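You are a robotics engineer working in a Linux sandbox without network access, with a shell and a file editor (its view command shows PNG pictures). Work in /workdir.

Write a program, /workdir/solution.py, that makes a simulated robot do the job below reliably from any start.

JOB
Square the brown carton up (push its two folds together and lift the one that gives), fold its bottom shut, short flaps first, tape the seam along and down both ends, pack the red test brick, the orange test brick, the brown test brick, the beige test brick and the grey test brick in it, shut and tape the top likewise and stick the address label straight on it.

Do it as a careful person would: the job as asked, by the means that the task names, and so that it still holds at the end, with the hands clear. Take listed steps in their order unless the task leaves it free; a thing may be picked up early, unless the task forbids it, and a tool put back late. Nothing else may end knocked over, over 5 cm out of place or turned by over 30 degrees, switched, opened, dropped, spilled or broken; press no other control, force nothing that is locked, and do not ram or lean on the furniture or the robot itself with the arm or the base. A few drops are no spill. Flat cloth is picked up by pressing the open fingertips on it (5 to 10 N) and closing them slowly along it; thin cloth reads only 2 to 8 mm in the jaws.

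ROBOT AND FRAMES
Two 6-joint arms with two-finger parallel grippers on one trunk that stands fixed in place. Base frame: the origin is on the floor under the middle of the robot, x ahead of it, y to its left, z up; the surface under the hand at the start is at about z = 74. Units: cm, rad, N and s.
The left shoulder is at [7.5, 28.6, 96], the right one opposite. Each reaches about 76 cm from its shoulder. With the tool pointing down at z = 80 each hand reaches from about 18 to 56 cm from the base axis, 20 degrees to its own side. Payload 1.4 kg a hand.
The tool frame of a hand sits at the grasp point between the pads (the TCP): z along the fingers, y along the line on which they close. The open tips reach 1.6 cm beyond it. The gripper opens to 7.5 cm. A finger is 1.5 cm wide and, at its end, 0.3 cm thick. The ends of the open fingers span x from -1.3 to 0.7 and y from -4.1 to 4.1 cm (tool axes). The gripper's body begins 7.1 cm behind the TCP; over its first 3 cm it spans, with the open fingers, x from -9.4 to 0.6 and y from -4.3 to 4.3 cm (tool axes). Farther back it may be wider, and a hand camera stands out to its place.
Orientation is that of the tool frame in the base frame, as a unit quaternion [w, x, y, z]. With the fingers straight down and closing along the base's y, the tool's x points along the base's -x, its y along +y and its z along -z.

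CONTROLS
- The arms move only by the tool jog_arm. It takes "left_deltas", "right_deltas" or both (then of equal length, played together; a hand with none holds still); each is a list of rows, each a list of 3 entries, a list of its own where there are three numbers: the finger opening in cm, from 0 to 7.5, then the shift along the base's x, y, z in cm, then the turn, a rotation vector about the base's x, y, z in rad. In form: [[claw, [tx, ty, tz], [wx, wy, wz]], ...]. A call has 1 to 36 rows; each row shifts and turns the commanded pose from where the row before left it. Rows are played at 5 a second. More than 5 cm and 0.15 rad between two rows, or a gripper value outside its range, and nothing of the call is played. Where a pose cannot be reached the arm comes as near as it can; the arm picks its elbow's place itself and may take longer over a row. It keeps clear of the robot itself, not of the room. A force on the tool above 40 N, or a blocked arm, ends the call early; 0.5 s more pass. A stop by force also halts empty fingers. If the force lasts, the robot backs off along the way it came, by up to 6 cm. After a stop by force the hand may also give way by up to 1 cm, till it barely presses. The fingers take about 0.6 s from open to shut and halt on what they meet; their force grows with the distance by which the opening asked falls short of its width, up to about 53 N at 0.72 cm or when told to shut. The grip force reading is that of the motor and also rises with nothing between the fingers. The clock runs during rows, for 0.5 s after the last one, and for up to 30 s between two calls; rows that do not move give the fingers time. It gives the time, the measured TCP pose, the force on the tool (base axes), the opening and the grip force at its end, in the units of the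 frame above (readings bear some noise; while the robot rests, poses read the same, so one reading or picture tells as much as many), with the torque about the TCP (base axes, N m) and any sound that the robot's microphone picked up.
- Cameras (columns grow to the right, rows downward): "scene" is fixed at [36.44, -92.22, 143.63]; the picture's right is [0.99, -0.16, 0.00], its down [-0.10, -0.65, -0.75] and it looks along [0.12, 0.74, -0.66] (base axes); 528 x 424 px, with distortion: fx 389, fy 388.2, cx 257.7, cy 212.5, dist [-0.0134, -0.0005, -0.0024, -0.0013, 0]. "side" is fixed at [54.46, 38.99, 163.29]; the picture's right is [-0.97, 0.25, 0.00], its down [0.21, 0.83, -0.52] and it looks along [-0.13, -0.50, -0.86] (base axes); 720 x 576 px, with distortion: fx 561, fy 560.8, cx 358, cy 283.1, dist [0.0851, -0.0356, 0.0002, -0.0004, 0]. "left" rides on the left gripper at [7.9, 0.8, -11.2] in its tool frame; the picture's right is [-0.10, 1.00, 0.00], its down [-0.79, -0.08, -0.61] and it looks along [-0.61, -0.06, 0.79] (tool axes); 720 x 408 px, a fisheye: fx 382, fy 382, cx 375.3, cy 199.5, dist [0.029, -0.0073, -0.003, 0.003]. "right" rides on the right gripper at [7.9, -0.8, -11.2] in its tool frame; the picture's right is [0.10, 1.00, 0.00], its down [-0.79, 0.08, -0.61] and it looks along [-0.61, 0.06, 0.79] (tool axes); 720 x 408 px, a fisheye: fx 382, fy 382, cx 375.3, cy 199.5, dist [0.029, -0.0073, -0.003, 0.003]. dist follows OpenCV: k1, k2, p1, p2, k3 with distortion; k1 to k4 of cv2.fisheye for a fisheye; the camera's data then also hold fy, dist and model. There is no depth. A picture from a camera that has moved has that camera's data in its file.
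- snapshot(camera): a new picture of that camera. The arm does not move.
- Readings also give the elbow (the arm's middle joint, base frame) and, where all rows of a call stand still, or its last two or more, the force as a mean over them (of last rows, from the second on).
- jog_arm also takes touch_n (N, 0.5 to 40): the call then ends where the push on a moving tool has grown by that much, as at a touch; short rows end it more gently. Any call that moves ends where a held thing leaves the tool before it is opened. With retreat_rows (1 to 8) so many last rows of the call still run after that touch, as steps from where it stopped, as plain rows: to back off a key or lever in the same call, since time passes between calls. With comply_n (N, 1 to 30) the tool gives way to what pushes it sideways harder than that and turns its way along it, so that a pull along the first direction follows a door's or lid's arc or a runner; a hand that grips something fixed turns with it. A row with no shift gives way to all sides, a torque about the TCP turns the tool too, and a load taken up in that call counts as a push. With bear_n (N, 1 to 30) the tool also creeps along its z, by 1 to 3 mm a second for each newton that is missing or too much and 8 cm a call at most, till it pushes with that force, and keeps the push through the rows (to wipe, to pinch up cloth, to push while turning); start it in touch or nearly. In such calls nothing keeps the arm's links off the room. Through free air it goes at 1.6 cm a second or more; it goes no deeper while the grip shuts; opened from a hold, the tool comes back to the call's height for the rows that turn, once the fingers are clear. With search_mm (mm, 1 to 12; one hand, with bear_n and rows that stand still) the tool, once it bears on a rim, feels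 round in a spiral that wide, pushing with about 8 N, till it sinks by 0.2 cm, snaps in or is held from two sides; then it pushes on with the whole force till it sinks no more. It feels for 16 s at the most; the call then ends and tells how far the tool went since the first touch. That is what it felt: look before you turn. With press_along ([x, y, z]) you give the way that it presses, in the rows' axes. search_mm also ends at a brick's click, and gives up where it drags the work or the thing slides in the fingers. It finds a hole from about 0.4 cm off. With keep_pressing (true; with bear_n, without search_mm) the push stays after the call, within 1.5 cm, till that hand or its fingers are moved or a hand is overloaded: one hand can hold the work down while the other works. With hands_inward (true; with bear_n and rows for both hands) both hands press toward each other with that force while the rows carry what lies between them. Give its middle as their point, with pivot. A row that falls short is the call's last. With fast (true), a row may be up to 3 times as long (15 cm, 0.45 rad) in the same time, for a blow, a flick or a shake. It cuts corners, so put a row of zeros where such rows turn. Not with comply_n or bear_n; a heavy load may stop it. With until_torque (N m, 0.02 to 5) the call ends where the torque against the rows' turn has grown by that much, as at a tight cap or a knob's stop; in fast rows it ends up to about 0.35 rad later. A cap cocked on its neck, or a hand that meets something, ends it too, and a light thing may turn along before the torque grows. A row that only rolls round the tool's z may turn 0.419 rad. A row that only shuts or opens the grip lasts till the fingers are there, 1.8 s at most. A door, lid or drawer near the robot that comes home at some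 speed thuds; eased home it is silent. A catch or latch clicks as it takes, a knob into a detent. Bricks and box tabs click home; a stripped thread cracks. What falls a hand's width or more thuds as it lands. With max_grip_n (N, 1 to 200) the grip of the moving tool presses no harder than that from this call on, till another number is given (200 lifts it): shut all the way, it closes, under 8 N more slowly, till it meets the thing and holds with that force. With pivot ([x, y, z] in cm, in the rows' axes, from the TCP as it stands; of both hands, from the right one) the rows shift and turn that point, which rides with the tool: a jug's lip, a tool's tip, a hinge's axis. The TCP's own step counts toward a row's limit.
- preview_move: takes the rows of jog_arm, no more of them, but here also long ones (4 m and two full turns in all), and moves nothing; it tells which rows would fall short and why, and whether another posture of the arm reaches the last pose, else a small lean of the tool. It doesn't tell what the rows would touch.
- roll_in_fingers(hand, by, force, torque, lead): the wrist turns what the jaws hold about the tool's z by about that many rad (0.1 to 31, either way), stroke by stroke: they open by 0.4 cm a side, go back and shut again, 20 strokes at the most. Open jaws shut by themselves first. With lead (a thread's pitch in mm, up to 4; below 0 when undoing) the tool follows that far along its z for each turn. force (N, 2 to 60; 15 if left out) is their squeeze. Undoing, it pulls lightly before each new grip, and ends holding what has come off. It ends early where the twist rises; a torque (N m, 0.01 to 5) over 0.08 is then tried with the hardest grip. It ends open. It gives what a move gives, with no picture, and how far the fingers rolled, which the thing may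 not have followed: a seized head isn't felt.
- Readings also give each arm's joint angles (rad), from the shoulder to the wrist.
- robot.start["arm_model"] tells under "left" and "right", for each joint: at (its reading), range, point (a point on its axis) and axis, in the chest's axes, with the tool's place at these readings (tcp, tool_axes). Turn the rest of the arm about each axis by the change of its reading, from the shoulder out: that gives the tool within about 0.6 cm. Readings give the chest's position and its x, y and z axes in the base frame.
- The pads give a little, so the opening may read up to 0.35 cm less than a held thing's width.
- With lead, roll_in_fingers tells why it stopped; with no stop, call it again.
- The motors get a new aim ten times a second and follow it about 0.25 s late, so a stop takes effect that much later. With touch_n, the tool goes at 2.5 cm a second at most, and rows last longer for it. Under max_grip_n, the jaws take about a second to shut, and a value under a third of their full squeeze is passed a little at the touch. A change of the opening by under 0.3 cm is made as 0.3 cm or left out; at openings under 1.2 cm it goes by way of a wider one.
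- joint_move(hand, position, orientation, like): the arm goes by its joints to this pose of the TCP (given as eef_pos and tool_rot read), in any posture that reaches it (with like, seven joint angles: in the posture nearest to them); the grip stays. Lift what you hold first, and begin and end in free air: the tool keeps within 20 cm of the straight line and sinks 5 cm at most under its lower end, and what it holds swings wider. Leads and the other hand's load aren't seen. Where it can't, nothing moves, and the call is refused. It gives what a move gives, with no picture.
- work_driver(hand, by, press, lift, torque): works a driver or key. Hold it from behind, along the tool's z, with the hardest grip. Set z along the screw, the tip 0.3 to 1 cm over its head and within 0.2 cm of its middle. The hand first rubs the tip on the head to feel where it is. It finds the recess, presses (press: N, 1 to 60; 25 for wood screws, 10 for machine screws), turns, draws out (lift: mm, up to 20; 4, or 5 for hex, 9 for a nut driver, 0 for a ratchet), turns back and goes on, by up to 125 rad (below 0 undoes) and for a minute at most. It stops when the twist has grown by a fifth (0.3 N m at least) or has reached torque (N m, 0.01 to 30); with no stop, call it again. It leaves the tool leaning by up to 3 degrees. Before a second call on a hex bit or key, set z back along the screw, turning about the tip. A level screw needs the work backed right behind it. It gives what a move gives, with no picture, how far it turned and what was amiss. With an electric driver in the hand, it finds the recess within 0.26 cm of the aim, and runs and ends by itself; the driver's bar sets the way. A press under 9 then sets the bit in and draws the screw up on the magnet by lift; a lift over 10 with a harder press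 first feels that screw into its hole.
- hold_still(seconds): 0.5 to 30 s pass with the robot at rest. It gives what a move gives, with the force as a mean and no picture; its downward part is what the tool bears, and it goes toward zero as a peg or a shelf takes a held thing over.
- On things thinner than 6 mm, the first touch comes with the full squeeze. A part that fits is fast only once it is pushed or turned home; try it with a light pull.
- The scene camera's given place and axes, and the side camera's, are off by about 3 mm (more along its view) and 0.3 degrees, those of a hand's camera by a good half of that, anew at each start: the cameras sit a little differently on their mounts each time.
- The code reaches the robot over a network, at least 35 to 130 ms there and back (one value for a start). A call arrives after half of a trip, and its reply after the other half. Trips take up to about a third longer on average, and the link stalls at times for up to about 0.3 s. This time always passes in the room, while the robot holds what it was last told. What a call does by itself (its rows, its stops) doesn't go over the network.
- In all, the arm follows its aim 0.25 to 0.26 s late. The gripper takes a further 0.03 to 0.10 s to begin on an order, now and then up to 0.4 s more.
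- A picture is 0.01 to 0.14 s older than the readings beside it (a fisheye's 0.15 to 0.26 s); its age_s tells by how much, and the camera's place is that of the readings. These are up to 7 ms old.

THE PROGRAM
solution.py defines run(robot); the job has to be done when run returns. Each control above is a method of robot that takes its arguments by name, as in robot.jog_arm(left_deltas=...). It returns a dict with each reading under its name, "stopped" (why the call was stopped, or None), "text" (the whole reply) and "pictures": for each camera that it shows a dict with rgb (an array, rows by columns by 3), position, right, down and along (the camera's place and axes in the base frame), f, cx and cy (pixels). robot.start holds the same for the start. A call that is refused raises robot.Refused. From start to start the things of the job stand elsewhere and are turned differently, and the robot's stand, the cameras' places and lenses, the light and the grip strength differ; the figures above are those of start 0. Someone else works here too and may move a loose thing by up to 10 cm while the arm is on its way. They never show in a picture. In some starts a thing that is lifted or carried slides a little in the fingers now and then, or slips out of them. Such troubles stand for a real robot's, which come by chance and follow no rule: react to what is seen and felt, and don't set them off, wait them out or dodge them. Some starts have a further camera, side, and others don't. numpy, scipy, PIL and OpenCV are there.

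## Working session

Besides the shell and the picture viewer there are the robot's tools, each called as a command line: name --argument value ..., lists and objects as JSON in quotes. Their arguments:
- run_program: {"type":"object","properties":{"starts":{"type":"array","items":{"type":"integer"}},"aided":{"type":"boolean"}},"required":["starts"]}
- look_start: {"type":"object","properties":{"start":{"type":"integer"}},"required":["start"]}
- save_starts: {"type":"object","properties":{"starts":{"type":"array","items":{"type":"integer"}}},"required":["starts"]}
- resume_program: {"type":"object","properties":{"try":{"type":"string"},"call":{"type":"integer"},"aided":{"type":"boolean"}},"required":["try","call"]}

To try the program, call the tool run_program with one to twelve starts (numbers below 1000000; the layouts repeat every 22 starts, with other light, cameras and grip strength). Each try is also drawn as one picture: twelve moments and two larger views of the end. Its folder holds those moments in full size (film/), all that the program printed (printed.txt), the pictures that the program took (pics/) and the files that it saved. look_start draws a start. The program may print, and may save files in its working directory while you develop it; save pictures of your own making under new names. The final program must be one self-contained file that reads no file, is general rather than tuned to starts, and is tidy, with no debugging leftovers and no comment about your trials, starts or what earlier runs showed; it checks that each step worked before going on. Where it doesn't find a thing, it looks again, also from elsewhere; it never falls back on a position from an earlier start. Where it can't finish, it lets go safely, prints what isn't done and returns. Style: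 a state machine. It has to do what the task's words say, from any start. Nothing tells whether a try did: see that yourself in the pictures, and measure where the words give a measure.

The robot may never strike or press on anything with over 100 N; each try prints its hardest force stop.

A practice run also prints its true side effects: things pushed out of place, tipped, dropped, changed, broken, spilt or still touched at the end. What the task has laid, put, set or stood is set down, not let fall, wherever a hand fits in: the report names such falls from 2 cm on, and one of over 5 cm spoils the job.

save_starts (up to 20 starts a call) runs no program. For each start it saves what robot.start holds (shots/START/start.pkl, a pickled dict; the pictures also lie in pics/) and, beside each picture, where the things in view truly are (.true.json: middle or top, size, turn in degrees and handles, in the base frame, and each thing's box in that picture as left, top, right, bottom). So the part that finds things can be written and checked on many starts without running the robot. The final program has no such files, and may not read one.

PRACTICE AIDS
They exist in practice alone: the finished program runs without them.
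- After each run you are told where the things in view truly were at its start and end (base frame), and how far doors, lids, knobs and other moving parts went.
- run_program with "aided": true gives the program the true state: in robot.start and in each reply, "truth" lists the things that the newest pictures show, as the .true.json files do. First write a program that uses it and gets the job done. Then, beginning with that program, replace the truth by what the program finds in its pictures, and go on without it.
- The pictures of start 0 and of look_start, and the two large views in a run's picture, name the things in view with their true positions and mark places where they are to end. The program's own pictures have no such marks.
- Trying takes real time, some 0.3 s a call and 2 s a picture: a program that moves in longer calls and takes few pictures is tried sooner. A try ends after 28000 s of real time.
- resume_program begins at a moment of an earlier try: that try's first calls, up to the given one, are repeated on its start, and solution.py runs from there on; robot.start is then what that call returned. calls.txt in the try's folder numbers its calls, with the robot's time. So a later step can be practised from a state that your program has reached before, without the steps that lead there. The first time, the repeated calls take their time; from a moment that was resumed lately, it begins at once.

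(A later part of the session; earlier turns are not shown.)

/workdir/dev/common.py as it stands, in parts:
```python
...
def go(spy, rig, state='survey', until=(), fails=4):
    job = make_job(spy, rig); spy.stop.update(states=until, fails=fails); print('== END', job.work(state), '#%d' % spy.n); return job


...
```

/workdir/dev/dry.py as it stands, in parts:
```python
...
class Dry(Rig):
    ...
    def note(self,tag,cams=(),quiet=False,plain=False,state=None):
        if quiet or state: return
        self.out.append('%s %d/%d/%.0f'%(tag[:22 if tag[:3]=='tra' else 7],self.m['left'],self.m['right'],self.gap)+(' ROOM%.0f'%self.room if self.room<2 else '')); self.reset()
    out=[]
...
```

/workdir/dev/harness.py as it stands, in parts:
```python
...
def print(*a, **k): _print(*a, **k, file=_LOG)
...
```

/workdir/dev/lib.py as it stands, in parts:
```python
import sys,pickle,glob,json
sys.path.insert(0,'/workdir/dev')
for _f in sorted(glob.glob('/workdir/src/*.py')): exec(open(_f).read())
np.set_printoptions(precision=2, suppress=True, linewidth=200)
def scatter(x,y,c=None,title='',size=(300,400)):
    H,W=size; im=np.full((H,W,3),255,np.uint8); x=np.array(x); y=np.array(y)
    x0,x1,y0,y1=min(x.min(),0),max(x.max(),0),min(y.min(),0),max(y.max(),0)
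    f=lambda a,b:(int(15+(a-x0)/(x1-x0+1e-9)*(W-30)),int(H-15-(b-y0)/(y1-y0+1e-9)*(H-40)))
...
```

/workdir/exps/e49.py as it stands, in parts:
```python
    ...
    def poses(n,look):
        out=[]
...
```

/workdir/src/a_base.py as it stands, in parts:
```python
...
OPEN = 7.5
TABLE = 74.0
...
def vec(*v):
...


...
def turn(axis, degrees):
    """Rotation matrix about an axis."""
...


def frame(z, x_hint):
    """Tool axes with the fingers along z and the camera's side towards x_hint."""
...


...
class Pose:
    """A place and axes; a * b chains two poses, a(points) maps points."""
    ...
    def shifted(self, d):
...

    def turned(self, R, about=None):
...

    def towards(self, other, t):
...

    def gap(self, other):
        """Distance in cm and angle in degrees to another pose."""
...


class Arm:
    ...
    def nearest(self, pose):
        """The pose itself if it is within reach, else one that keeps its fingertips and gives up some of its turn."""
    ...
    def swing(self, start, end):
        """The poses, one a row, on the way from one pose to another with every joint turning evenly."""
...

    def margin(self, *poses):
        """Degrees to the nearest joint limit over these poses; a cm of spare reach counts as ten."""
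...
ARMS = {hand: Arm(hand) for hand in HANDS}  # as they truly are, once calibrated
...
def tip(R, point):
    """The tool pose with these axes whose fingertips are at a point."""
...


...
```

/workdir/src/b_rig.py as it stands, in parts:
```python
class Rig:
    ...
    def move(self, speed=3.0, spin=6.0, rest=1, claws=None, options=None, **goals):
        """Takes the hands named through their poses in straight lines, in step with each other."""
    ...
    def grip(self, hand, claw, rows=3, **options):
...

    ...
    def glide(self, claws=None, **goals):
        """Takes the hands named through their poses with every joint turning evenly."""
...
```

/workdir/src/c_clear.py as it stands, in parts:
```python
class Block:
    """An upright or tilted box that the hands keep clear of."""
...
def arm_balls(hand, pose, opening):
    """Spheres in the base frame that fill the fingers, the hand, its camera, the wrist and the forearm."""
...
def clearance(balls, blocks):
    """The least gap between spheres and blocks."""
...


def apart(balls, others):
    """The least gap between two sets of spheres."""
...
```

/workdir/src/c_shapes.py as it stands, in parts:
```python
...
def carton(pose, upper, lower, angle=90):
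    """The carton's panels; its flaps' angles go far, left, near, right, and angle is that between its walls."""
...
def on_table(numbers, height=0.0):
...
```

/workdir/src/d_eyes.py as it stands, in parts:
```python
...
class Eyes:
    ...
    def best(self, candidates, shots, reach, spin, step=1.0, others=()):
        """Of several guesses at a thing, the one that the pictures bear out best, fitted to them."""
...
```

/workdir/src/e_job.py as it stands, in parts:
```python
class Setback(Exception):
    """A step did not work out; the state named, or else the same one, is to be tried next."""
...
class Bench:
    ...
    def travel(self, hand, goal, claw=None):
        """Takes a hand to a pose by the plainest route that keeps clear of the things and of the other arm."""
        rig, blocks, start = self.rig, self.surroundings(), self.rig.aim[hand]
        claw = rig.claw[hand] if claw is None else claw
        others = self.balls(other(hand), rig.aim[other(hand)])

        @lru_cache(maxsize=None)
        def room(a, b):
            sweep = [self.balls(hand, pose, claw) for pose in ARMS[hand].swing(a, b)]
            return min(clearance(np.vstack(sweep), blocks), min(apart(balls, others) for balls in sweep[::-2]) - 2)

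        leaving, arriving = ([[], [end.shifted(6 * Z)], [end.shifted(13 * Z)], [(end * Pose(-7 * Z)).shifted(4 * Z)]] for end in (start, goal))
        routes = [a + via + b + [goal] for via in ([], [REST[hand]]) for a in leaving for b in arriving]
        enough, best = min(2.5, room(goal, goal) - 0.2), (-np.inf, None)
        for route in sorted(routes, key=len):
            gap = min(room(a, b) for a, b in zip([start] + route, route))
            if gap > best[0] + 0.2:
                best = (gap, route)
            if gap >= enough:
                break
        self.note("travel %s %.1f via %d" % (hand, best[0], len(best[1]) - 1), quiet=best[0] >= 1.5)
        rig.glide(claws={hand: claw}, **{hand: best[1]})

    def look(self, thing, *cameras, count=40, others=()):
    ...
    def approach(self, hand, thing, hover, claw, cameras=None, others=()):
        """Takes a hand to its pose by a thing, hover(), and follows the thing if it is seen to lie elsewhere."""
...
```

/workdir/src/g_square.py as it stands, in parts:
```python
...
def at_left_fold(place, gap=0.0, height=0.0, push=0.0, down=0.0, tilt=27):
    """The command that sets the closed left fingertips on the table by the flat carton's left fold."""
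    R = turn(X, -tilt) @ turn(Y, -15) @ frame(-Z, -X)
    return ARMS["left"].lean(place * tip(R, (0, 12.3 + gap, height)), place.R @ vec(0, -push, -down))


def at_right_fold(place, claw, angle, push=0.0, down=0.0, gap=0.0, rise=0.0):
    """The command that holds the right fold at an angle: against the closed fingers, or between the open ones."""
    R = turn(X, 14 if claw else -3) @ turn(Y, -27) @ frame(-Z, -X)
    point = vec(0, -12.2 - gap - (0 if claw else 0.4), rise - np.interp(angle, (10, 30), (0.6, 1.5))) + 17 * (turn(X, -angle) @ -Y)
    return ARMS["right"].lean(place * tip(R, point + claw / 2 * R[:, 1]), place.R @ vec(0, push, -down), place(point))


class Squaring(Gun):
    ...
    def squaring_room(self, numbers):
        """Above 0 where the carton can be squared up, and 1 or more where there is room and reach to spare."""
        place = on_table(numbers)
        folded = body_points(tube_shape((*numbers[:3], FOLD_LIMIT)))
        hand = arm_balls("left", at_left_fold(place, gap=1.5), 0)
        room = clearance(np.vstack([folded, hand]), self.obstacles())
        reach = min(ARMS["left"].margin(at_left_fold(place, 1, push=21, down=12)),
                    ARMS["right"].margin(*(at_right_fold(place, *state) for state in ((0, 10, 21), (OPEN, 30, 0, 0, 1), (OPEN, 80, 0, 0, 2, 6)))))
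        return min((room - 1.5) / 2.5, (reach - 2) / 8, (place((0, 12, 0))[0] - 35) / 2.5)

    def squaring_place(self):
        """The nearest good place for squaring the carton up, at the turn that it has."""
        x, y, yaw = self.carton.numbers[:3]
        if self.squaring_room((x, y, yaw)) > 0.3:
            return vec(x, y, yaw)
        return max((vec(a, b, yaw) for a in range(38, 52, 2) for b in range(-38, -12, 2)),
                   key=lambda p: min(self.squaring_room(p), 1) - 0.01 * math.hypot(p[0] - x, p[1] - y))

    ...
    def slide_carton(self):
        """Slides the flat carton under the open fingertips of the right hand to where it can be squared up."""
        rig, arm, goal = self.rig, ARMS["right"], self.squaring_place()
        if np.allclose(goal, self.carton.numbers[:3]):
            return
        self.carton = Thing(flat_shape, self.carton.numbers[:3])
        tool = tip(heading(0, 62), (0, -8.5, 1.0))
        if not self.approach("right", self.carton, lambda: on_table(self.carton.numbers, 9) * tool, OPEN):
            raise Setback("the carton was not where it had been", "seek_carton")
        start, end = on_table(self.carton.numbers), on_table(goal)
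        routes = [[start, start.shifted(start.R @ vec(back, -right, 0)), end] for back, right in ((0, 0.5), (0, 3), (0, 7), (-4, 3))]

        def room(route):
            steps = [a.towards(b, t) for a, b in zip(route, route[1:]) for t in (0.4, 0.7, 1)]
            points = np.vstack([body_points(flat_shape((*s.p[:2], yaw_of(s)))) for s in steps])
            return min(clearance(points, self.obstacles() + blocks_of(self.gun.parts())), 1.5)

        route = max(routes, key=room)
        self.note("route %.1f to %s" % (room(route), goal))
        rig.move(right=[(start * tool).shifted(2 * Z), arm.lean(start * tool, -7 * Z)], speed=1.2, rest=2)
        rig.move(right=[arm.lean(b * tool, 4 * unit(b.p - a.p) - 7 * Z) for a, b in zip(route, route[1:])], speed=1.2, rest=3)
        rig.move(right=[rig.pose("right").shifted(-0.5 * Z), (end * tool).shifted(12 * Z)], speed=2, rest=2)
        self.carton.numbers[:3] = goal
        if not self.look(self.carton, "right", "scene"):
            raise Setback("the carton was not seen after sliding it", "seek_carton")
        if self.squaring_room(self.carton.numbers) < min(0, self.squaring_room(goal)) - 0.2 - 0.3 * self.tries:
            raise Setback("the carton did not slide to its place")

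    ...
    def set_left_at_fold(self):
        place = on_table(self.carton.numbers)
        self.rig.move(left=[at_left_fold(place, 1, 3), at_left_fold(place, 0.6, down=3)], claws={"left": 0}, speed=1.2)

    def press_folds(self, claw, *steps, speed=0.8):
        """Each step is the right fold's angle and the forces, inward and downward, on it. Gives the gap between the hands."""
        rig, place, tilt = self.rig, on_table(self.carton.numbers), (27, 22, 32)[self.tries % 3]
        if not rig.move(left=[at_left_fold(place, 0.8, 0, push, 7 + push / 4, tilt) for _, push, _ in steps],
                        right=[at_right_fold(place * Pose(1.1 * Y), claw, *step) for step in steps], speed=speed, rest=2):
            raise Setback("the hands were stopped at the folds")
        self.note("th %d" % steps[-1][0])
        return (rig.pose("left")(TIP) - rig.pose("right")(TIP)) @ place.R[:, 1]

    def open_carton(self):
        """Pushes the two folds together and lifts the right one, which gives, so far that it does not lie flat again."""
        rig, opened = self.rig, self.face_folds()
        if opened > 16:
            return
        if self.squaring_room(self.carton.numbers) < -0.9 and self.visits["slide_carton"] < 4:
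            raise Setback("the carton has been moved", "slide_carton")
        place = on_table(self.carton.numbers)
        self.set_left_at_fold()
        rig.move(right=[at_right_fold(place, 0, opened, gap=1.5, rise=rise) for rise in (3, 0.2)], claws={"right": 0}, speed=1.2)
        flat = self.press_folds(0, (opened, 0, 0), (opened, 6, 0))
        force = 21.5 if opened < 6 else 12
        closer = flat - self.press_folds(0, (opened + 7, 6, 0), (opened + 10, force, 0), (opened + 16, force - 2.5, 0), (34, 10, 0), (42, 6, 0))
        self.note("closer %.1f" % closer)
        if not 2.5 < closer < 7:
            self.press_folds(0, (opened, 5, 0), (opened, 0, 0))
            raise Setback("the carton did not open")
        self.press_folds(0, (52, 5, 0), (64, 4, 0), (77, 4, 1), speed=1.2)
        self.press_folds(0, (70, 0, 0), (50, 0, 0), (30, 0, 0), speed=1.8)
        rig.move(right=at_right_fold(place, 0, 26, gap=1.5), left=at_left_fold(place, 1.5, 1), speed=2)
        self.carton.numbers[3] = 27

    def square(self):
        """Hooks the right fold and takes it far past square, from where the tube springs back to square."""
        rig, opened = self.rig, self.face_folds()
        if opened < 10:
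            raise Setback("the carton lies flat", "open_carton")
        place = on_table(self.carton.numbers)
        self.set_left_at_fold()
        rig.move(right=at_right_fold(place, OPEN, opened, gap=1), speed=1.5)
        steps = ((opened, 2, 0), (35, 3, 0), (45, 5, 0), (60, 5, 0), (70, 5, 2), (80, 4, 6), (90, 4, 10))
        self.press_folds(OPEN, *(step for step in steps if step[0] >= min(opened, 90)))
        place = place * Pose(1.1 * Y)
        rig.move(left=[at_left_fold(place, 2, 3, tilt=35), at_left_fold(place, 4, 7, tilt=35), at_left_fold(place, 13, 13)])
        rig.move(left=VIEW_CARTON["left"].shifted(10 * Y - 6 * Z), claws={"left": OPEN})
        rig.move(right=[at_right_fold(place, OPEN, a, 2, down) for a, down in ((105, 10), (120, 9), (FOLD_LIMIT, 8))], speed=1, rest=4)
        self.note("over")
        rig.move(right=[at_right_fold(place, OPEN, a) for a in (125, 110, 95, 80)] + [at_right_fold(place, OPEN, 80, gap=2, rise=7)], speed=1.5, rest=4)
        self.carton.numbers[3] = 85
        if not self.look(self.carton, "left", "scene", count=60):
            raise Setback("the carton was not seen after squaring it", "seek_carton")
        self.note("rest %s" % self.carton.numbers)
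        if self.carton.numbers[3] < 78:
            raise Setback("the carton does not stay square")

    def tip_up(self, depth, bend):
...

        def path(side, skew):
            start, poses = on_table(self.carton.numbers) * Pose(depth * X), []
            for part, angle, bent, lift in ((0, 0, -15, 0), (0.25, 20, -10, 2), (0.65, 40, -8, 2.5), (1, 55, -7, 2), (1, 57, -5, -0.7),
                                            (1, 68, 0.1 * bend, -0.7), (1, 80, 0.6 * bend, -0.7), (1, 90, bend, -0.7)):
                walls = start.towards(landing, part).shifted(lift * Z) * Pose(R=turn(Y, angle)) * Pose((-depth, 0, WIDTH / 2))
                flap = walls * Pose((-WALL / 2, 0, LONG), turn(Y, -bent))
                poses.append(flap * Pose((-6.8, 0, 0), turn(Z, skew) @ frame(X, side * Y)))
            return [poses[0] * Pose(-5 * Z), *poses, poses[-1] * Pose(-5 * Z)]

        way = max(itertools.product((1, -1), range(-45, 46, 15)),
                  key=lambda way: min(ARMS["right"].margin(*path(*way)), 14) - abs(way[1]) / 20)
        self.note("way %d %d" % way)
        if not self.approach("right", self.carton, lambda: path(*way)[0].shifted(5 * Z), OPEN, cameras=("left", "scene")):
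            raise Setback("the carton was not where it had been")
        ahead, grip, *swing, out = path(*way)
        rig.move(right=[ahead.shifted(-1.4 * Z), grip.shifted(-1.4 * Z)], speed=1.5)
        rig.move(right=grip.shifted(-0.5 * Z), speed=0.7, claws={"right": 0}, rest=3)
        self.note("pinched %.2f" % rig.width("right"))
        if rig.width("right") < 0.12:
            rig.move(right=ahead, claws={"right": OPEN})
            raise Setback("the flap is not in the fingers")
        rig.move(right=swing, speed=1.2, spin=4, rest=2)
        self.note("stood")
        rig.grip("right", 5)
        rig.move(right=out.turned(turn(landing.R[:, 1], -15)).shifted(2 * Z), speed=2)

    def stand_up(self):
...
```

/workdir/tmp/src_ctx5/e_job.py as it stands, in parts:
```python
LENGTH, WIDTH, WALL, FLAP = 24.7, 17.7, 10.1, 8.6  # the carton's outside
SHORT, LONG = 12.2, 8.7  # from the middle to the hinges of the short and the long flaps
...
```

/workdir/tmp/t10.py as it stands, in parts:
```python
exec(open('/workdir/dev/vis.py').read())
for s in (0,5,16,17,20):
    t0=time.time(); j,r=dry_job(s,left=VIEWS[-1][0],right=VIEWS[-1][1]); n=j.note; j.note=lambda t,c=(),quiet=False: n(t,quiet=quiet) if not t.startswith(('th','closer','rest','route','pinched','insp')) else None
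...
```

View /workdir/tmp/s.png

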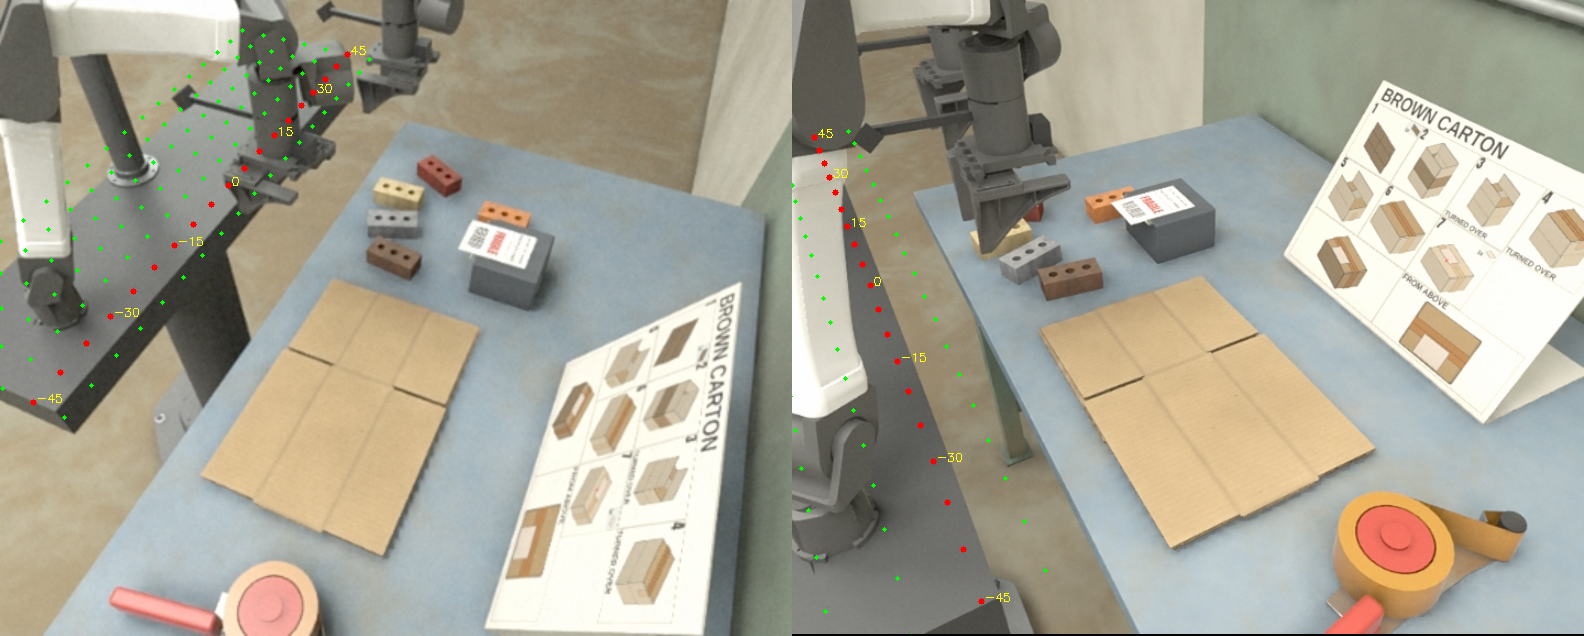

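```bash
cd /workdir && python3 - <<'E'
s=open('/workdir/src/c_clear.py').read()
s+='''

PLATE = Block(Pose((3.5, 0, 87)), (27, 88, 5))  # the arms' own mounting plate


def ease(hand, *poses):
    """The least margin, in degrees, to the arm's limits; a cm of room to the robot's own body counts as five."""
    worst = ARMS[hand].margin(*poses)
    for pose in poses:
        balls = arm_balls(hand, pose, 3)
        worst = min(worst, 5 * min(apart(balls[:-13], balls[-7:]), clearance(balls[:-7], [PLATE]) - 1))
    return worst
'''
open('/workdir/src/c_clear.py','w').write(s)
s=open('/workdir/src/e_job.py').read()
s=s.replace('''            return min(clearance(np.vstack(sweep), blocks), min(apart(balls, others) for balls in sweep[::-2]) - 2)''','''            return min(clearance(np.vstack(sweep), blocks), min(apart(balls, others) for balls in sweep[::-2]) - 2, ease(hand, *poses[::-2]) / 5 + 1)''')
s=s.replace('''            sweep = [self.balls(hand, pose, claw) for pose in ARMS[hand].swing(a, b)]
''','''            poses = ARMS[hand].swing(a, b)
            sweep = [self.balls(hand, pose, claw) for pose in poses]
''')
s=s.replace('''        rig.glide(claws={hand: claw}, **{hand: best[1]})
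''','''        if not rig.glide(claws={hand: claw}, **{hand: best[1]}) and rig.aim[hand].gap(ARMS[hand].nearest(goal))[0] > 2:
            raise Setback(f"the {hand} arm did not get through")
''')
open('/workdir/src/e_job.py','w').write(s)
E
cat > tmp/t16.py <<'E'
exec(open('/workdir/dev/vis.py').read())
def path(hand,place,W,side,skew,along,b0,bend,depth=WALL/2+FLAP):
    landing=on_table(W)*Pose((2-WIDTH/2,0,0)); start,poses=on_table(place)*Pose(depth*X),[]
    for part, angle, bent, lift in ((0, 0, b0, 0), (0.25, 20, b0*.7, 2), (0.65, 40, -8, 2.5), (1, 55, -7, 2),(1, 68, 0.1 * bend, 0), (1, 80, 0.6 * bend, 0), (1, 90, bend, 0)):
        walls = start.towards(landing, part).shifted(lift * Z) * Pose(R=turn(Y, angle)) * Pose((-depth, 0, WIDTH / 2))
        flap = walls * Pose((-WALL / 2, 0, LONG), turn(Y, -bent))
        poses.append(flap * Pose((-6.8, along, 0), turn(Z, skew) @ frame(X, side * Y)))
    return [poses[0] * Pose(-5 * Z), *poses, poses[-1] * Pose(-4 * Z)]
W=(44.5,-26,28)
for place in [(42,-30,2),(42,-24,28),(49,-13,21),(40,-20,3),(46,-12,0),(50,-24,5),(44,-27,-5),(38,-26,2),(42,-28,13),(46,-26,0)]:
    out=[]
    for hand in ('right','left'):
        res=[]
        for side,skew,along,b0 in itertools.product((1,-1),(-45,-30,-15,0,15,30,45),(-5,0,5),(-15,-28)):
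            P=path(hand,place,W,side,skew,along,b0,16); m=ARMS[hand].margin(*P[:-1])
            if m>0: m=ease(hand,*P[:-1])
            res.append((min(m,12)-abs(skew)/15-abs(along)/4-abs(b0+15)/6,m,side,skew,along,b0))
        res.sort(reverse=True); out.append(hand[0]+' '+' '.join('%.0f(%d,%d,%d,%d)'%r[1:] for r in res[:3]))
    print(place,' | '.join(out))
E
python3 tmp/t16.py
```

```text
(42, -30, 2) r 14(-1,-30,0,-28) 15(-1,-15,5,-28) 12(-1,-30,5,-28) | l -37(1,-45,5,-15) -37(1,-45,5,-28) -44(-1,-45,0,-15)
(42, -24, 28) r 14(1,0,0,-28) 16(1,-15,-5,-28) 10(1,0,5,-28) | l -37(1,-45,5,-15) -37(1,-45,5,-28) -44(-1,-45,0,-15)
(49, -13, 21) r 18(-1,-30,0,-15) 14(1,0,0,-28) 14(-1,-15,5,-15) | l -37(1,-45,5,-15) -37(1,-45,5,-28) -44(-1,-45,0,-15)
(40, -20, 3) r 12(-1,-15,0,-28) 16(-1,0,5,-28) 20(-1,-15,5,-28) | l -37(1,-45,5,-15) -37(1,-45,5,-28) -44(-1,-45,0,-15)
(46, -12, 0) r 13(-1,-15,0,-15) 16(-1,0,5,-15) 12(-1,-15,5,-15) | l -37(1,-45,5,-15) -37(1,-45,5,-28) -44(-1,-45,0,-15)
(50, -24, 5) r 17(-1,-30,0,-15) 12(1,0,0,-28) 15(-1,-15,5,-15) | l -37(1,-45,5,-15) -37(1,-45,5,-28) -44(-1,-45,0,-15)
(44, -27, -5) r 13(-1,-15,5,-15) 15(-1,-15,0,-28) 16(-1,0,5,-28) | l -37(1,-45,5,-15) -37(1,-45,5,-28) -44(-1,-45,0,-15)
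(38, -26, 2) r 6(-1,0,0,-28) 6(-1,0,5,-28) 6(1,0,-5,-28) | l -37(1,-45,5,-15) -37(1,-45,5,-28) -44(-1,-45,0,-15)
(42, -28, 13) r 10(1,0,0,-28) 12(-1,-30,5,-28) 11(-1,-45,0,-28) | l -37(1,-45,5,-15) -37(1,-45,5,-28) -44(-1,-45,0,-15)
(46, -26, 0) r 15(-1,-15,5,-15) 11(-1,-30,0,-15) 15(-1,-15,0,-28) | l -37(1,-45,5,-15) -37(1,-45,5,-28) -44(-1,-45,0,-15)
```

```bash
cd /workdir && python3 - <<'E'
s=open('/workdir/src/g_square.py').read()
s=s.replace("tip(R, (0, 12.3 + gap, height))","tip(R, (-1, 12.3 + gap, height))")
s=s.replace("turn(Y, -27) @ frame(-Z, -X)\n    point = vec(0, -12.2","turn(Y, -32) @ frame(-Z, -X)\n    point = vec(-1, -12.2")
s=s.replace("np.interp(angle, (10, 30), (0.6, 1.5))","np.interp(angle, (2, 10, 30), (0.3, 0.6, 1.5))")
s=s.replace("at_left_fold(place, 1, push=21, down=12)","at_left_fold(place, 1, push=15, down=10)")
s=s.replace("(place((0, 12, 0))[0] - 35) / 2.5)","(place((0, 12, 0))[0] - 35.5) / 2.5)")
s=s.replace("- 0.01 * math.hypot(p[0] - x, p[1] - y))","- 0.01 * math.hypot(p[0] - x, p[1] - y) - 0.04 * max(46 - p[0], 0))")
s=s.replace("start, end = on_table(self.carton.numbers), on_table(goal)\n","start, end = on_table(self.carton.numbers), on_table(goal) * Pose(-1.3 * X)\n")
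s=s.replace('''        self.rig.move(left=[at_left_fold(place, 1, 3), at_left_fold(place, 0.6, down=3)], claws={"left": 0}, speed=1.2)
''','''        self.rig.move(left=[at_left_fold(place, 1.2, 4), at_left_fold(place, 0.9, 1.5)], claws={"left": 0}, speed=1.2)
        self.rig.move(left=at_left_fold(place, 0.8, down=3), speed=0.4)
''')
s=s.replace("at_left_fold(place, 0.8, 0, push, 7 + push / 4, tilt)","at_left_fold(place, 0.8, 0, 0.72 * push, 6 + push / 5, tilt)")
s=s.replace('''        rig.move(right=[at_right_fold(place, 0, opened, gap=1.5, rise=rise) for rise in (3, 0.2)], claws={"right": 0}, speed=1.2)
        flat = self.press_folds(0, (opened, 0, 0), (opened, 6, 0))''','''        rig.move(right=[at_right_fold(place, 0, opened, gap=1.5, rise=rise) for rise in (4, 1.3)], claws={"right": 0}, speed=1.2)
        rig.move(right=at_right_fold(place, 0, opened, gap=1.2), speed=0.4)
        flat = self.press_folds(0, (opened, 0, 0), (opened, 6, 0), speed=0.6)''')
s=s.replace("force = 21.5 if opened < 6 else 12","force = 22 if opened < 6 else 12")
s=s.replace('''        self.press_folds(0, (70, 0, 0), (50, 0, 0), (30, 0, 0), speed=1.8)
        rig.move(right=at_right_fold(place, 0, 26, gap=1.5), left=at_left_fold(place, 1.5, 1), speed=2)
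        self.carton.numbers[3] = 27
''','''        self.press_folds(0, (70, 0, 0), (50, 0, 0), (35, 0, 0), speed=1.8)
        rig.move(right=[at_right_fold(place, 0, 30, gap=2.5), at_right_fold(place, 0, 30, gap=2, rise=6)], left=at_left_fold(place, 1.5, 1), speed=2)
        self.carton.numbers[3] = 22
''')
s=s.replace('''[at_right_fold(place, OPEN, a) for a in (125, 110, 95, 80)] + [at_right_fold(place, OPEN, 80, gap=2, rise=7)]''','''[at_right_fold(place, OPEN, a, rise=rise) for a, rise in ((128, 1), (112, 2), (98, 2.5), (90, 7))]''')
a=s.index("        def path(side, skew):"); b=s.index("        self.note(\"pinched")
s=s[:a]+'''        def path(side, skew, along, dip):
            start, poses = on_table(self.carton.numbers) * Pose(depth * X), []
            for part, angle, bent, lift in ((0, 0, -dip, 0), (0.1, 20, -dip / 2, 2), (0.6, 40, -8, 2.5), (1, 55, -7, 2),
                                            (1, 68, 0.1 * bend, 0.3), (1, 80, 0.6 * bend, -0.6), (1, 90, bend, -0.7)):
                walls = start.towards(landing, part).shifted(lift * Z) * Pose(R=turn(Y, angle)) * Pose((-depth, 0, WIDTH / 2))
                flap = walls * Pose((-WALL / 2, 0, LONG), turn(Y, -bent))
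                poses.append(flap * Pose((-6.4, along, 0), turn(Z, skew) @ frame(X, side * Y)))
            level_with_flap = poses[0].shifted((TABLE + WIDTH + 0.2 - poses[0].p[2]) * Z)
            return [level_with_flap * Pose(-5 * Z), level_with_flap, *poses]

        def merit(way):
            side, skew, along, dip = way
            poses = path(*way)
            margin = ARMS["right"].margin(*poses)
            margin = ease("right", *poses[:4]) if margin > 5 else margin
            return min(margin, 11) - abs(skew) / 12 - abs(along) / 3 - dip / 6

        way = max(((side, side * skew, along, dip) for side in (1, -1) for skew in (12, 0, -15, -30) for along in (-5, 0, 5) for dip in (15, 22, 29)), key=merit)
        self.note("way %d %d %d %d" % way + " %.0f" % ease("right", *path(*way)))
        if not self.approach("right", self.carton, lambda: path(*way)[0].shifted(4 * Z), OPEN, cameras=("left", "scene")):
            raise Setback("the carton was not where it had been", "seek_carton")
        ahead, inside, grip, *swing = path(*way)
        rig.move(right=[ahead, inside], speed=1.5)
        rig.move(right=grip.shifted(-0.3 * Z), speed=1, claws={"right": 0}, rest=3)
'''+s[b:]
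s=s.replace('''        rig.grip("right", 5)
        rig.move(right=out.turned(turn(landing.R[:, 1], -15)).shifted(2 * Z), speed=2)
''','''        rig.move(right=rig.pose("right"), speed=0.7)
        rig.grip("right", 5)
        rig.move(right=(swing[-1] * Pose(-5 * Z)).turned(turn(landing.R[:, 1], -15)).shifted(2 * Z), speed=2)
''')
open('/workdir/src/g_square.py','w').write(s)
E
sed -i 's/for s in (0,5,16,17,20)/for s in (0,2,5,12,15,16,17,20)/' tmp/t10.py; sed -i "s/tag\[:22 if tag\[:3\]=='tra' else 7\]/tag[:22 if tag[:3] in ('tra','way') else 7]/" dev/dry.py;  python3 tmp/t10.py; python3 tmp/t14.py | tail -22 | cut -c1-100
```

```text
0 [ 47. -28.  29.] -26.0 [ 43. -60.] gun 99/-60/38|open 26/2/12 ROOM-1|over 29/2/12 ROOM-0|way 1 12 0 15 7 99/21/34|stood 99/7/31|end 43/7/31 6s
2 [ 40. -18.   3.] -26.0 [ 43. -60.] gun 99/43/39|open 45/35/16|over 45/40/15|way -1 -12 5 29 15 99/41/31|stood 99/15/21|end 43/9/21 3s
5 [ 52. -26.   0.] -32.0 [ 41. -66.] gun 99/11/39|open 11/33/16 ROOM0|over 10/31/14 ROOM1|way 1 0 -5 29 6 99/35/38|stood 99/5/38|end 43/5/37 4s
12 [ 39. -24.   2.] -26.0 [ 43. -60.] gun 99/36/39|open 19/33/16 ROOM2|over 17/35/15|way 1 12 0 29 7 99/38/35|stood 99/7/31|end 43/7/31 4s
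15 [ 37. -17.   5.] -26.0 [ 43. -60.] gun 99/42/39|open 45/29/16|over 45/41/16|way -1 -12 5 22 11 99/41/29|stood 99/10/21|end 43/9/21 3s
16 [ 45. -23.  13.] -26.0 [ 43. -60.] gun 99/29/39|open 24/2/16|over 25/2/13|way 1 12 0 15 7 99/28/38|stood 99/7/31|end 43/7/31 9s
17 [ 48. -14.  19.] -26.0 [ 41. -66.] gun 99/24/38|open 46/26/16|over 45/30/14|way 1 12 0 22 7 99/36/25|stood 99/7/31|end 43/7/31 8s
20 [39. -8. 22.] -26.0 [ 43. -60.] gun 99/24/38|open 46/26/16 ROOM2|over 43/38/15|way 1 12 0 29 7 99/40/20|stood 99/7/26|end 43/7/31 9s
0 [ 47. -28.  29.] [ 42. -30.  29.] [  3.8   2.2  25.7  20.6 -15.2  14.7  36.2] 0.27
1 [52. -6.  0.] [ 46. -16.   0.] [ 5.3  4.1 63.4 51.4 58.9 49.  46. ] 1.06
2 [ 40. -18.   3.] [ 46. -28.   3.] [ 4.9  7.6 50.3 52.1 40.8 38.5 45.4] 1.38
3 [ 51. -19.   5.] [ 50. -28.   5.] [ 5.3  4.5 26.9 49.4 34.5 35.  49. ] 1.2
4 [ 47. -12.   0.] [ 46. -20.   0.] [ 5.2  5.1 61.4 55.6 54.7 46.8 46. ] 1.42
5 [ 52. -26.   0.] [ 42. -36.   0.] [ 5.8  3.8 12.4 45.9 31.7 32.2 42. ] 0.93
6 [ 52. -23.  -2.] [ 48. -30.  -2.] [ 5.6  4.5 10.3 53.  42.3 39.5 48.4] 1.06
7 [ 50. -11.   6.] [ 48. -20.   6.] [ 4.3  4.4 61.9 54.5 47.9 42.9 46.7] 1.11
8 [ 47. -12.   0.] [ 46. -20.   0.] [ 5.2  4.5 61.4 55.6 54.7 46.8 46. ] 1.2
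9 [ 50. -13.  -2.] [ 48. -22.  -2.] [ 4.6  4.  53.9 55.8 53.4 46.1 48.4] 1.01
10 [ 52. -12.   0.] [ 50. -22.   0.] [ 6.   4.  49.3 55.7 50.3 44.2 50. ] 0.99
11 [ 47. -17.  10.] [ 47. -17.  10.] [ 3.5  2.3 63.6 54.5 47.7 42.7 45.3] 0.34
12 [ 39. -24.   2.] [ 46. -32.   2.] [ 5.9  4.8 20.8 49.3 34.9 35.  45.6] 1.31
13 [ 51. -16.  -2.] [ 50. -26.  -2.] [ 4.2  4.9 20.3 54.7 47.2 42.4 50.4] 1.1
14 [ 48. -13.  14.] [ 48. -20.  14.] [ 5.   4.2 56.6 52.7 38.1 37.  45.1] 1.07
15 [ 37. -17.   5.] [ 46. -26.   5.] [ 5.   5.3 56.7 52.3 41.7 39.1 45. ] 1.41
16 [ 45. -23.  13.] [ 46. -34.  13.] [ 4.6  8.1 25.3 29.5 -4.2 21.8 43.3] 1.25
17 [ 48. -14.  19.] [ 48. -20.  19.] [ 4.7  5.1 50.5 45.6 30.4 32.7 44.1] 1.26
18 [ 47. -14.  -4.] [ 46. -22.  -4.] [ 6.2  4.2 56.1 53.5 55.7 47.3 46.8] 1.09
19 [ 52. -23.  -5.] [ 46. -30.  -5.] [ 4.5  4.3 16.1 53.1 46.4 41.9 47. ] 1.12
20 [39. -8. 22.] [ 46. -14.  22.] [ 5.2  4.1 50.6 52.8 38.7 37.4 41.5] 1.06
21 [44. -9. 16.] [ 46. -14.  16.] [ 5.4  4.8 58.2 54.  46.1 41.8 42.7] 1.31
```

```bash
cd /workdir && sed -i 's|(reach - 2) / 8, (place|(reach - 3) / 14, (place|; s|- 0.04 \* max(46 - p\[0\], 0))|- 0.025 * max(46 - p[0], 0))|' src/g_square.py && python3 tmp/t14.py | tail -22 | awk '$1==0||$1==5||$1==16||$1==19' && dev/x <<'E'
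def experiment(spy, rig):
    go(spy, rig, fails=3)
E
```

```text
0 [ 47. -28.  29.] [ 42. -30.  29.] [  3.8   2.2  25.7  20.6 -15.2  14.7  36.2] 0.27
5 [ 52. -26.   0.] [ 40. -36.   0.] [ 5.7  4.2 24.  46.2 32.2 31.9 40. ] 1.1
16 [ 45. -23.  13.] [ 46. -34.  13.] [ 4.6  8.1 25.3 29.5 -4.2 21.8 43.3] 1.21
19 [ 52. -23.  -5.] [ 46. -30.  -5.] [ 4.5  4.3 16.1 53.1 46.4 41.9 47. ] 0.96
built e58
```

run_program --starts '[110,104,90,107]' --aided true

```text
start 110: the program ran to its end; ended at 139 s after 67 calls; force stops 0; side effects: none; picture: runs/059_start110/film.png
truly, at the start (base frame, cm): brown carton middle [46.6, -28.2, 74.2], turned -61.0 degrees; test brick middle [32.8, -7.7, 75.6], turned -122.0 degrees; brown carton inside top [42.7, -30.3, 82.8], turned -61.0 degrees; test brick middle [44.5, -3.2, 75.6], turned -171.0 degrees; test brick middle [46.0, 20.8, 75.6], turned 151.0 degrees; test brick middle [36.4, 11.6, 75.6], turned -100.0 degrees; test brick middle [45.9, 7.2, 75.6], turned -55.0 degrees; address label middle [58.7, -6.2, 81.5], turned -91.0 degrees; brown carton left bottom flap middle [37.0, -29.4, 74.9], turned to 0.0 degrees (shut 90.0, open 0.0); brown carton left wall middle [44.9, -25.1, 74.9], turned to 2.0 degrees (shut 90.0, open 0.0); brown carton front bottom flap middle [38.3, -32.7, 74.2], turned to 0.0 degrees (shut 90.0, open 0.0); brown carton left top flap middle [52.8, -20.8, 74.9], turned to 0.0 degrees (shut 90.0, open 0.0); brown carton front top flap middle [54.8, -23.7, 74.2], turned to 0.0 degrees (shut 90.0, open 0.0); label feeder middle [61.3, -6.2, 77.7], turned -91.0 degrees; brown carton back bottom flap middle [46.5, -47.6, 75.2], turned to 0.0 degrees (shut 90.0, open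 0.0); brown carton back wall middle [54.7, -43.1, 75.2], turned to 178.0 degrees (shut 90.0, open 0.0)
truly, at the end (base frame, cm): brown carton middle [43.1, -32.3, 74.2], turned -60.0 degrees; test brick middle [32.8, -7.7, 75.6], turned -122.0 degrees; brown carton inside top [39.3, -34.6, 82.8], turned -60.0 degrees; test brick middle [44.5, -3.2, 75.6], turned -171.0 degrees; test brick middle [46.0, 20.8, 75.6], turned 151.0 degrees; test brick middle [36.4, 11.6, 75.6], turned -100.0 degrees; test brick middle [45.9, 7.2, 75.6], turned -55.0 degrees; address label middle [58.7, -6.2, 81.5], turned -91.0 degrees; brown carton back wall middle [51.7, -47.0, 75.2], turned to 178.0 degrees (shut 90.0, open 0.0); brown carton right bottom flap middle [45.7, -54.6, 74.5], turned to -0.0 degrees (shut 90.0, open 0.0); brown carton back bottom flap middle [43.6, -51.7, 75.2], turned to 0.0 degrees (shut 90.0, open 0.0); brown carton left wall middle [41.4, -29.3, 74.9], turned to 2.0 degrees (shut 90.0, open 0.0); brown carton back top flap middle [59.8, -42.3, 75.2], turned to 0.0 degrees (shut 90.0, open 0.0); brown carton left bottom flap middle [33.6, -33.8, 74.9], turned to 0.0 degrees (shut 90.0, open 0.0); brown carton left top flap middle [49.2, -24.8, 74.9], turned to 0.0 degrees (shut 90.0, open 0.0); red tape gun middle [44.9, -73.5, 76.9], turned 0.0 degrees
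truly, parts that move: brown carton left bottom flap turns from 90 (shut) to 0 (open) degrees: 0 at the start, 0 to 0 on the way, 0 at the end; brown carton left wall turns from 90 (shut) to 0 (open) degrees: 2 at the start, 2 to 2 on the way, 2 at the end; brown carton front bottom flap turns from 90 (shut) to 0 (open) degrees: 0 at the start, 0 to 0.1 on the way, 0.1 at the end; brown carton left top flap turns from 90 (shut) to 0 (open) degrees: 0 at the start, 0 to 0 on the way, 0 at the end; brown carton front top flap turns from 90 (shut) to 0 (open) degrees: 0 at the start, 0 to 0 on the way, 0 at the end; brown carton back bottom flap turns from 90 (shut) to 0 (open) degrees: 0 at the start, 0 to 0 on the way, 0 at the end; brown carton back wall turns from 90 (shut) to 0 (open) degrees: 178 at the start, 178 to 178 on the way, 178 at the end; brown carton right bottom flap turns from 90 (shut) to 0 (open) degrees: -0 at the start, -0.1 to -0 on the way, -0 at the end

start 104: the program ran to its end; ended at 153 s after 77 calls; force stops 0; side effects: none; picture: runs/059_start104/film.png
truly, at the start (base frame, cm): brown carton middle [45.1, -23.4, 74.2], turned -77.0 degrees; test brick middle [37.1, 27.7, 75.6], turned -15.0 degrees; brown carton inside top [40.7, -24.4, 82.8], turned -77.0 degrees; test brick middle [40.3, 5.7, 75.6], turned -17.0 degrees; test brick middle [28.6, -3.7, 75.6], turned 31.0 degrees; test brick middle [34.7, 14.3, 75.6], turned -9.0 degrees; test brick middle [47.9, 17.0, 75.6], turned -171.0 degrees; address label middle [54.4, 1.0, 81.5], turned -111.0 degrees; brown carton left bottom flap middle [35.5, -22.0, 74.9], turned to 0.0 degrees (shut 90.0, open 0.0); brown carton front bottom flap middle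 [36.0, -25.5, 74.2], turned to 0.0 degrees (shut 90.0, open 0.0); brown carton left wall middle [44.3, -19.9, 74.9], turned to 2.0 degrees (shut 90.0, open 0.0); brown carton left top flap middle [53.0, -17.9, 74.9], turned to 0.0 degrees (shut 90.0, open 0.0); brown carton front top flap middle [54.2, -21.2, 74.2], turned to 0.0 degrees (shut 90.0, open 0.0); brown carton back bottom flap middle [39.9, -42.1, 75.2], turned to 0.0 degrees (shut 90.0, open 0.0); brown carton back wall middle [49.0, -39.9, 75.2], turned to 178.0 degrees (shut 90.0, open 0.0); label feeder middle [56.8, 0.0, 77.7], turned -111.0 degrees
truly, at the end (base frame, cm): brown carton middle [43.9, -34.9, 74.2], turned -72.0 degrees; test brick middle [37.1, 27.7, 75.6], turned -15.0 degrees; brown carton inside top [39.6, -36.3, 82.8], turned -72.0 degrees; test brick middle [40.3, 5.7, 75.6], turned -17.0 degrees; test brick middle [28.6, -3.7, 75.6], turned 31.0 degrees; test brick middle [34.7, 14.3, 75.6], turned -9.0 degrees; test brick middle [47.9, 17.0, 75.6], turned -171.0 degrees; address label middle [54.4, 1.0, 81.5], turned -111.0 degrees; brown carton back wall middle [49.2, -51.0, 75.2], turned to 178.0 degrees (shut 90.0, open 0.0); brown carton back bottom flap middle [40.2, -54.0, 75.1], turned to 0.2 degrees (shut 90.0, open 0.0); red tape gun middle [45.6, -72.7, 76.9], turned 0.0 degrees; brown carton left wall middle [42.8, -31.6, 74.9], turned to 2.0 degrees (shut 90.0, open 0.0); brown carton back top flap middle [58.1, -48.1, 75.1], turned to 0.2 degrees (shut 90.0, open 0.0); brown carton left bottom flap middle [34.2, -34.4, 74.9], turned to 0.1 degrees (shut 90.0, open 0.0); brown carton left top flap middle [51.3, -28.7, 74.9], turned to 0.1 degrees (shut 90.0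, open 0.0); brown carton front bottom flap middle [34.9, -37.8, 74.2], turned to 0.2 degrees (shut 90.0, open 0.0)
truly, parts that move: brown carton left bottom flap turns from 90 (shut) to 0 (open) degrees: 0 at the start, 0 to 0.1 on the way, 0.1 at the end; brown carton front bottom flap turns from 90 (shut) to 0 (open) degrees: 0 at the start, 0 to 0.2 on the way, 0.2 at the end; brown carton left wall turns from 90 (shut) to 0 (open) degrees: 2 at the start, 2 to 2 on the way, 2 at the end; brown carton left top flap turns from 90 (shut) to 0 (open) degrees: 0 at the start, 0 to 0.1 on the way, 0.1 at the end; brown carton front top flap turns from 90 (shut) to 0 (open) degrees: 0 at the start, 0 to 0.2 on the way, 0.2 at the end; brown carton back bottom flap turns from 90 (shut) to 0 (open) degrees: 0 at the start, 0 to 0.2 on the way, 0.2 at the end; brown carton back wall turns from 90 (shut) to 0 (open) degrees: 178 at the start, 178 to 178 on the way, 178 at the end; brown carton back top flap turns from 90 (shut) to 0 (open) degrees: 0 at the start, 0 to 0.2 on the way, 0.2 at the end

start 90: the program ran to its end; ended at 340 s after 138 calls; force stops 0; side effects: none; picture: runs/059_start90/film.png
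truly, at the start (base frame, cm): brown carton middle [39.5, -18.5, 74.2], turned -87.0 degrees; test brick middle [43.3, 2.9, 75.6], turned 3.0 degrees; brown carton inside top [35.0, -18.7, 82.8], turned -87.0 degrees; test brick middle [38.9, 29.4, 75.6], turned -157.0 degrees; test brick middle [34.8, 11.8, 75.6], turned 168.0 degrees; test brick middle [41.8, 20.4, 75.6], turned -12.0 degrees; test brick middle [48.8, 12.8, 75.6], turned -180.0 degrees; address label middle [60.8, 5.7, 81.5], turned -71.0 degrees; brown carton left bottom flap middle [30.3, -15.5, 74.9], turned to 0.0 degrees (shut 90.0, open 0.0); brown carton left wall middle [39.3, -15.0, 74.9], turned to 2.0 degrees (shut 90.0, open 0.0); brown carton front bottom flap middle [30.1, -19.0, 74.2], turned to 0.0 degrees (shut 90.0, open 0.0); brown carton left top flap middle [48.3, -14.4, 74.9], turned to 0.0 degrees (shut 90.0, open 0.0); brown carton front top flap middle [48.9, -17.9, 74.2], turned to 0.0 degrees (shut 90.0, open 0.0); brown carton back bottom flap middle [31.1, -36.0, 75.2], turned to 0.0 degrees (shut 90.0, open 0.0); brown carton back wall middle [40.5, -35.4, 75.2], turned to 178.0 degrees (shut 90.0, open 0.0); label feeder middle [63.2, 6.5, 77.7], turned -71.0 degrees
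truly, at the end (base frame, cm): brown carton middle [42.9, -21.0, 87.6], turned -44.0 degrees; test brick middle [43.3, 2.9, 75.6], turned 3.0 degrees; brown carton inside top [49.0, -14.7, 92.1], turned -44.0 degrees; test brick middle [38.9, 29.4, 75.6], turned -157.0 degrees; test brick middle [34.8, 11.8, 75.6], turned 168.0 degrees; test brick middle [41.8, 20.4, 75.6], turned -12.0 degrees; test brick middle [48.8, 12.8, 75.6], turned -180.0 degrees; address label middle [60.8, 5.7, 81.5], turned -71.0 degrees; brown carton left bottom flap middle [42.9, -11.6, 96.6], turned to 1.7 degrees (shut 90.0, open 0.0); brown carton left wall middle [42.9, -11.4, 87.6], turned to 50.0 degrees (shut 90.0, open 0.0); brown carton front bottom flap middle [41.9, -22.0, 96.8], turned to -19.2 degrees (shut 90.0, open 0.0); brown carton left top flap middle [42.9, -11.4, 78.7], turned to -0.6 degrees (shut 90.0, open 0.0); red tape gun middle [40.4, -62.5, 76.9], turned 31.0 degrees; brown carton back bottom flap middle [60.1, -18.9, 97.0], turned to -1.0 degrees (shut 90.0, open 0.0); brown carton front top flap middle [43.0, -20.9, 78.3], turned to 0.9 degrees (shut 90.0, open 0.0); brown carton back wall middle [60.1, -18.9, 87.6], turned to 130.0 degrees (shut 90.0, open 0.0)
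truly, parts that move: brown carton left bottom flap turns from 90 (shut) to 0 (open) degrees: 0 at the start, -0.8 to 2.3 on the way, 1.7 at the end; brown carton left wall turns from 90 (shut) to 0 (open) degrees: 2 at the start, 2 to 96.3 on the way, 50 at the end; brown carton front bottom flap turns from 90 (shut) to 0 (open) degrees: 0 at the start, -37.2 to 1.3 on the way, -19.2 at the end; brown carton left top flap turns from 90 (shut) to 0 (open) degrees: 0 at the start, -0.8 to 0 on the way, -0.6 at the end; brown carton front top flap turns from 90 (shut) to 0 (open) degrees: 0 at the start, -6 to 1.3 on the way, 0.9 at the end; brown carton back bottom flap turns from 90 (shut) to 0 (open) degrees: 0 at the start, -8.6 to 0 on the way, -1 at the end; brown carton back wall turns from 90 (shut) to 0 (open) degrees: 178 at the start, 45 to 178 on the way, 130 at the end; brown carton back top flap turns from 90 (shut) to 0 (open) degrees: 0 at the start, 0 to 1.4 on the way, 1.4 at the end

start 107: the program ran to its end; ended at 451 s after 178 calls; force stops 2, the hardest at 40 N; side effects: none; picture: runs/059_start107/film.png
truly, at the start (base frame, cm): brown carton middle [52.3, -23.2, 74.2], turned -95.0 degrees; test brick middle [42.8, -0.4, 75.6], turned -4.0 degrees; brown carton inside top [47.8, -22.9, 82.8], turned -95.0 degrees; test brick middle [51.2, 7.9, 75.6], turned 32.0 degrees; test brick middle [52.5, -2.6, 75.6], turned 93.0 degrees; test brick middle [42.9, 23.7, 75.6], turned -92.0 degrees; test brick middle [55.6, 21.6, 75.6], turned -159.0 degrees; address label middle [66.7, -1.0, 81.5], turned -80.0 degrees; brown carton left bottom flap middle [43.6, -19.0, 74.9], turned to 0.0 degrees (shut 90.0,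 open 0.0); brown carton front bottom flap middle [42.9, -22.4, 74.2], turned to 0.0 degrees (shut 90.0, open 0.0); brown carton left wall middle [52.6, -19.7, 74.9], turned to 2.0 degrees (shut 90.0, open 0.0); brown carton back bottom flap middle [41.4, -39.3, 75.2], turned to 0.0 degrees (shut 90.0, open 0.0); brown carton right bottom flap middle [41.5, -42.9, 74.5], turned to -0.0 degrees (shut 90.0, open 0.0); brown carton left top flap middle [61.5, -20.5, 74.9], turned to 0.0 degrees (shut 90.0, open 0.0); label feeder middle [69.3, -0.5, 77.7], turned -80.0 degrees; brown carton back wall middle [50.8, -40.2, 75.2], turned to 178.0 degrees (shut 90.0, open 0.0)
truly, at the end (base frame, cm): brown carton middle [61.0, -29.6, 87.6], turned -26.0 degrees; test brick middle [42.8, -0.4, 75.6], turned -4.0 degrees; brown carton inside top [64.8, -21.8, 92.1], turned -26.0 degrees; test brick middle [51.2, 7.9, 75.6], turned 32.0 degrees; test brick middle [52.5, -2.6, 75.6], turned 93.0 degrees; test brick middle [42.9, 23.7, 75.6], turned -92.0 degrees; test brick middle [55.6, 21.6, 75.6], turned -159.0 degrees; address label middle [66.7, -1.0, 81.5], turned -80.0 degrees; brown carton left wall middle [54.2, -16.6, 87.6], turned to 87.2 degrees (shut 90.0, open 0.0); red tape gun middle [41.4, -63.3, 76.9], turned 28.0 degrees; brown carton left bottom flap middle [57.3, -18.3, 89.8], turned to 126.3 degrees (shut 90.0, open 0.0); brown carton left top flap middle [54.3, -16.6, 78.7], turned to 0.4 degrees (shut 90.0, open 0.0); brown carton back bottom flap middle [69.4, -14.2, 97.0], turned to -1.5 degrees (shut 90.0, open 0.0); brown carton front bottom flap middle [60.8, -30.1, 97.0], turned to -7.2 degrees (shut 90.0, open 0.0); brown carton back wall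 middle [69.3, -14.3, 87.6], turned to 92.8 degrees (shut 90.0, open 0.0); label feeder middle [69.3, -0.5, 77.7], turned -80.0 degrees
truly, parts that move: brown carton left bottom flap turns from 90 (shut) to 0 (open) degrees: 0 at the start, -4.9 to 164.9 on the way, 126.3 at the end; brown carton front bottom flap turns from 90 (shut) to 0 (open) degrees: 0 at the start, -8.9 to 10.3 on the way, -7.2 at the end; brown carton left wall turns from 90 (shut) to 0 (open) degrees: 2 at the start, 2 to 98.8 on the way, 87.2 at the end; brown carton back bottom flap turns from 90 (shut) to 0 (open) degrees: 0 at the start, -12.8 to 16.5 on the way, -1.5 at the end; brown carton right bottom flap turns from 90 (shut) to 0 (open) degrees: -0 at the start, -1.5 to 28.3 on the way, 11.9 at the end; brown carton left top flap turns from 90 (shut) to 0 (open) degrees: 0 at the start, 0 to 0.5 on the way, 0.4 at the end; brown carton back wall turns from 90 (shut) to 0 (open) degrees: 178 at the start, 45 to 178 on the way, 92.8 at the end; brown carton right wall turns from 90 (shut) to 0 (open) degrees: 2 at the start, 2 to 135 on the way, 87.2 at the end
```

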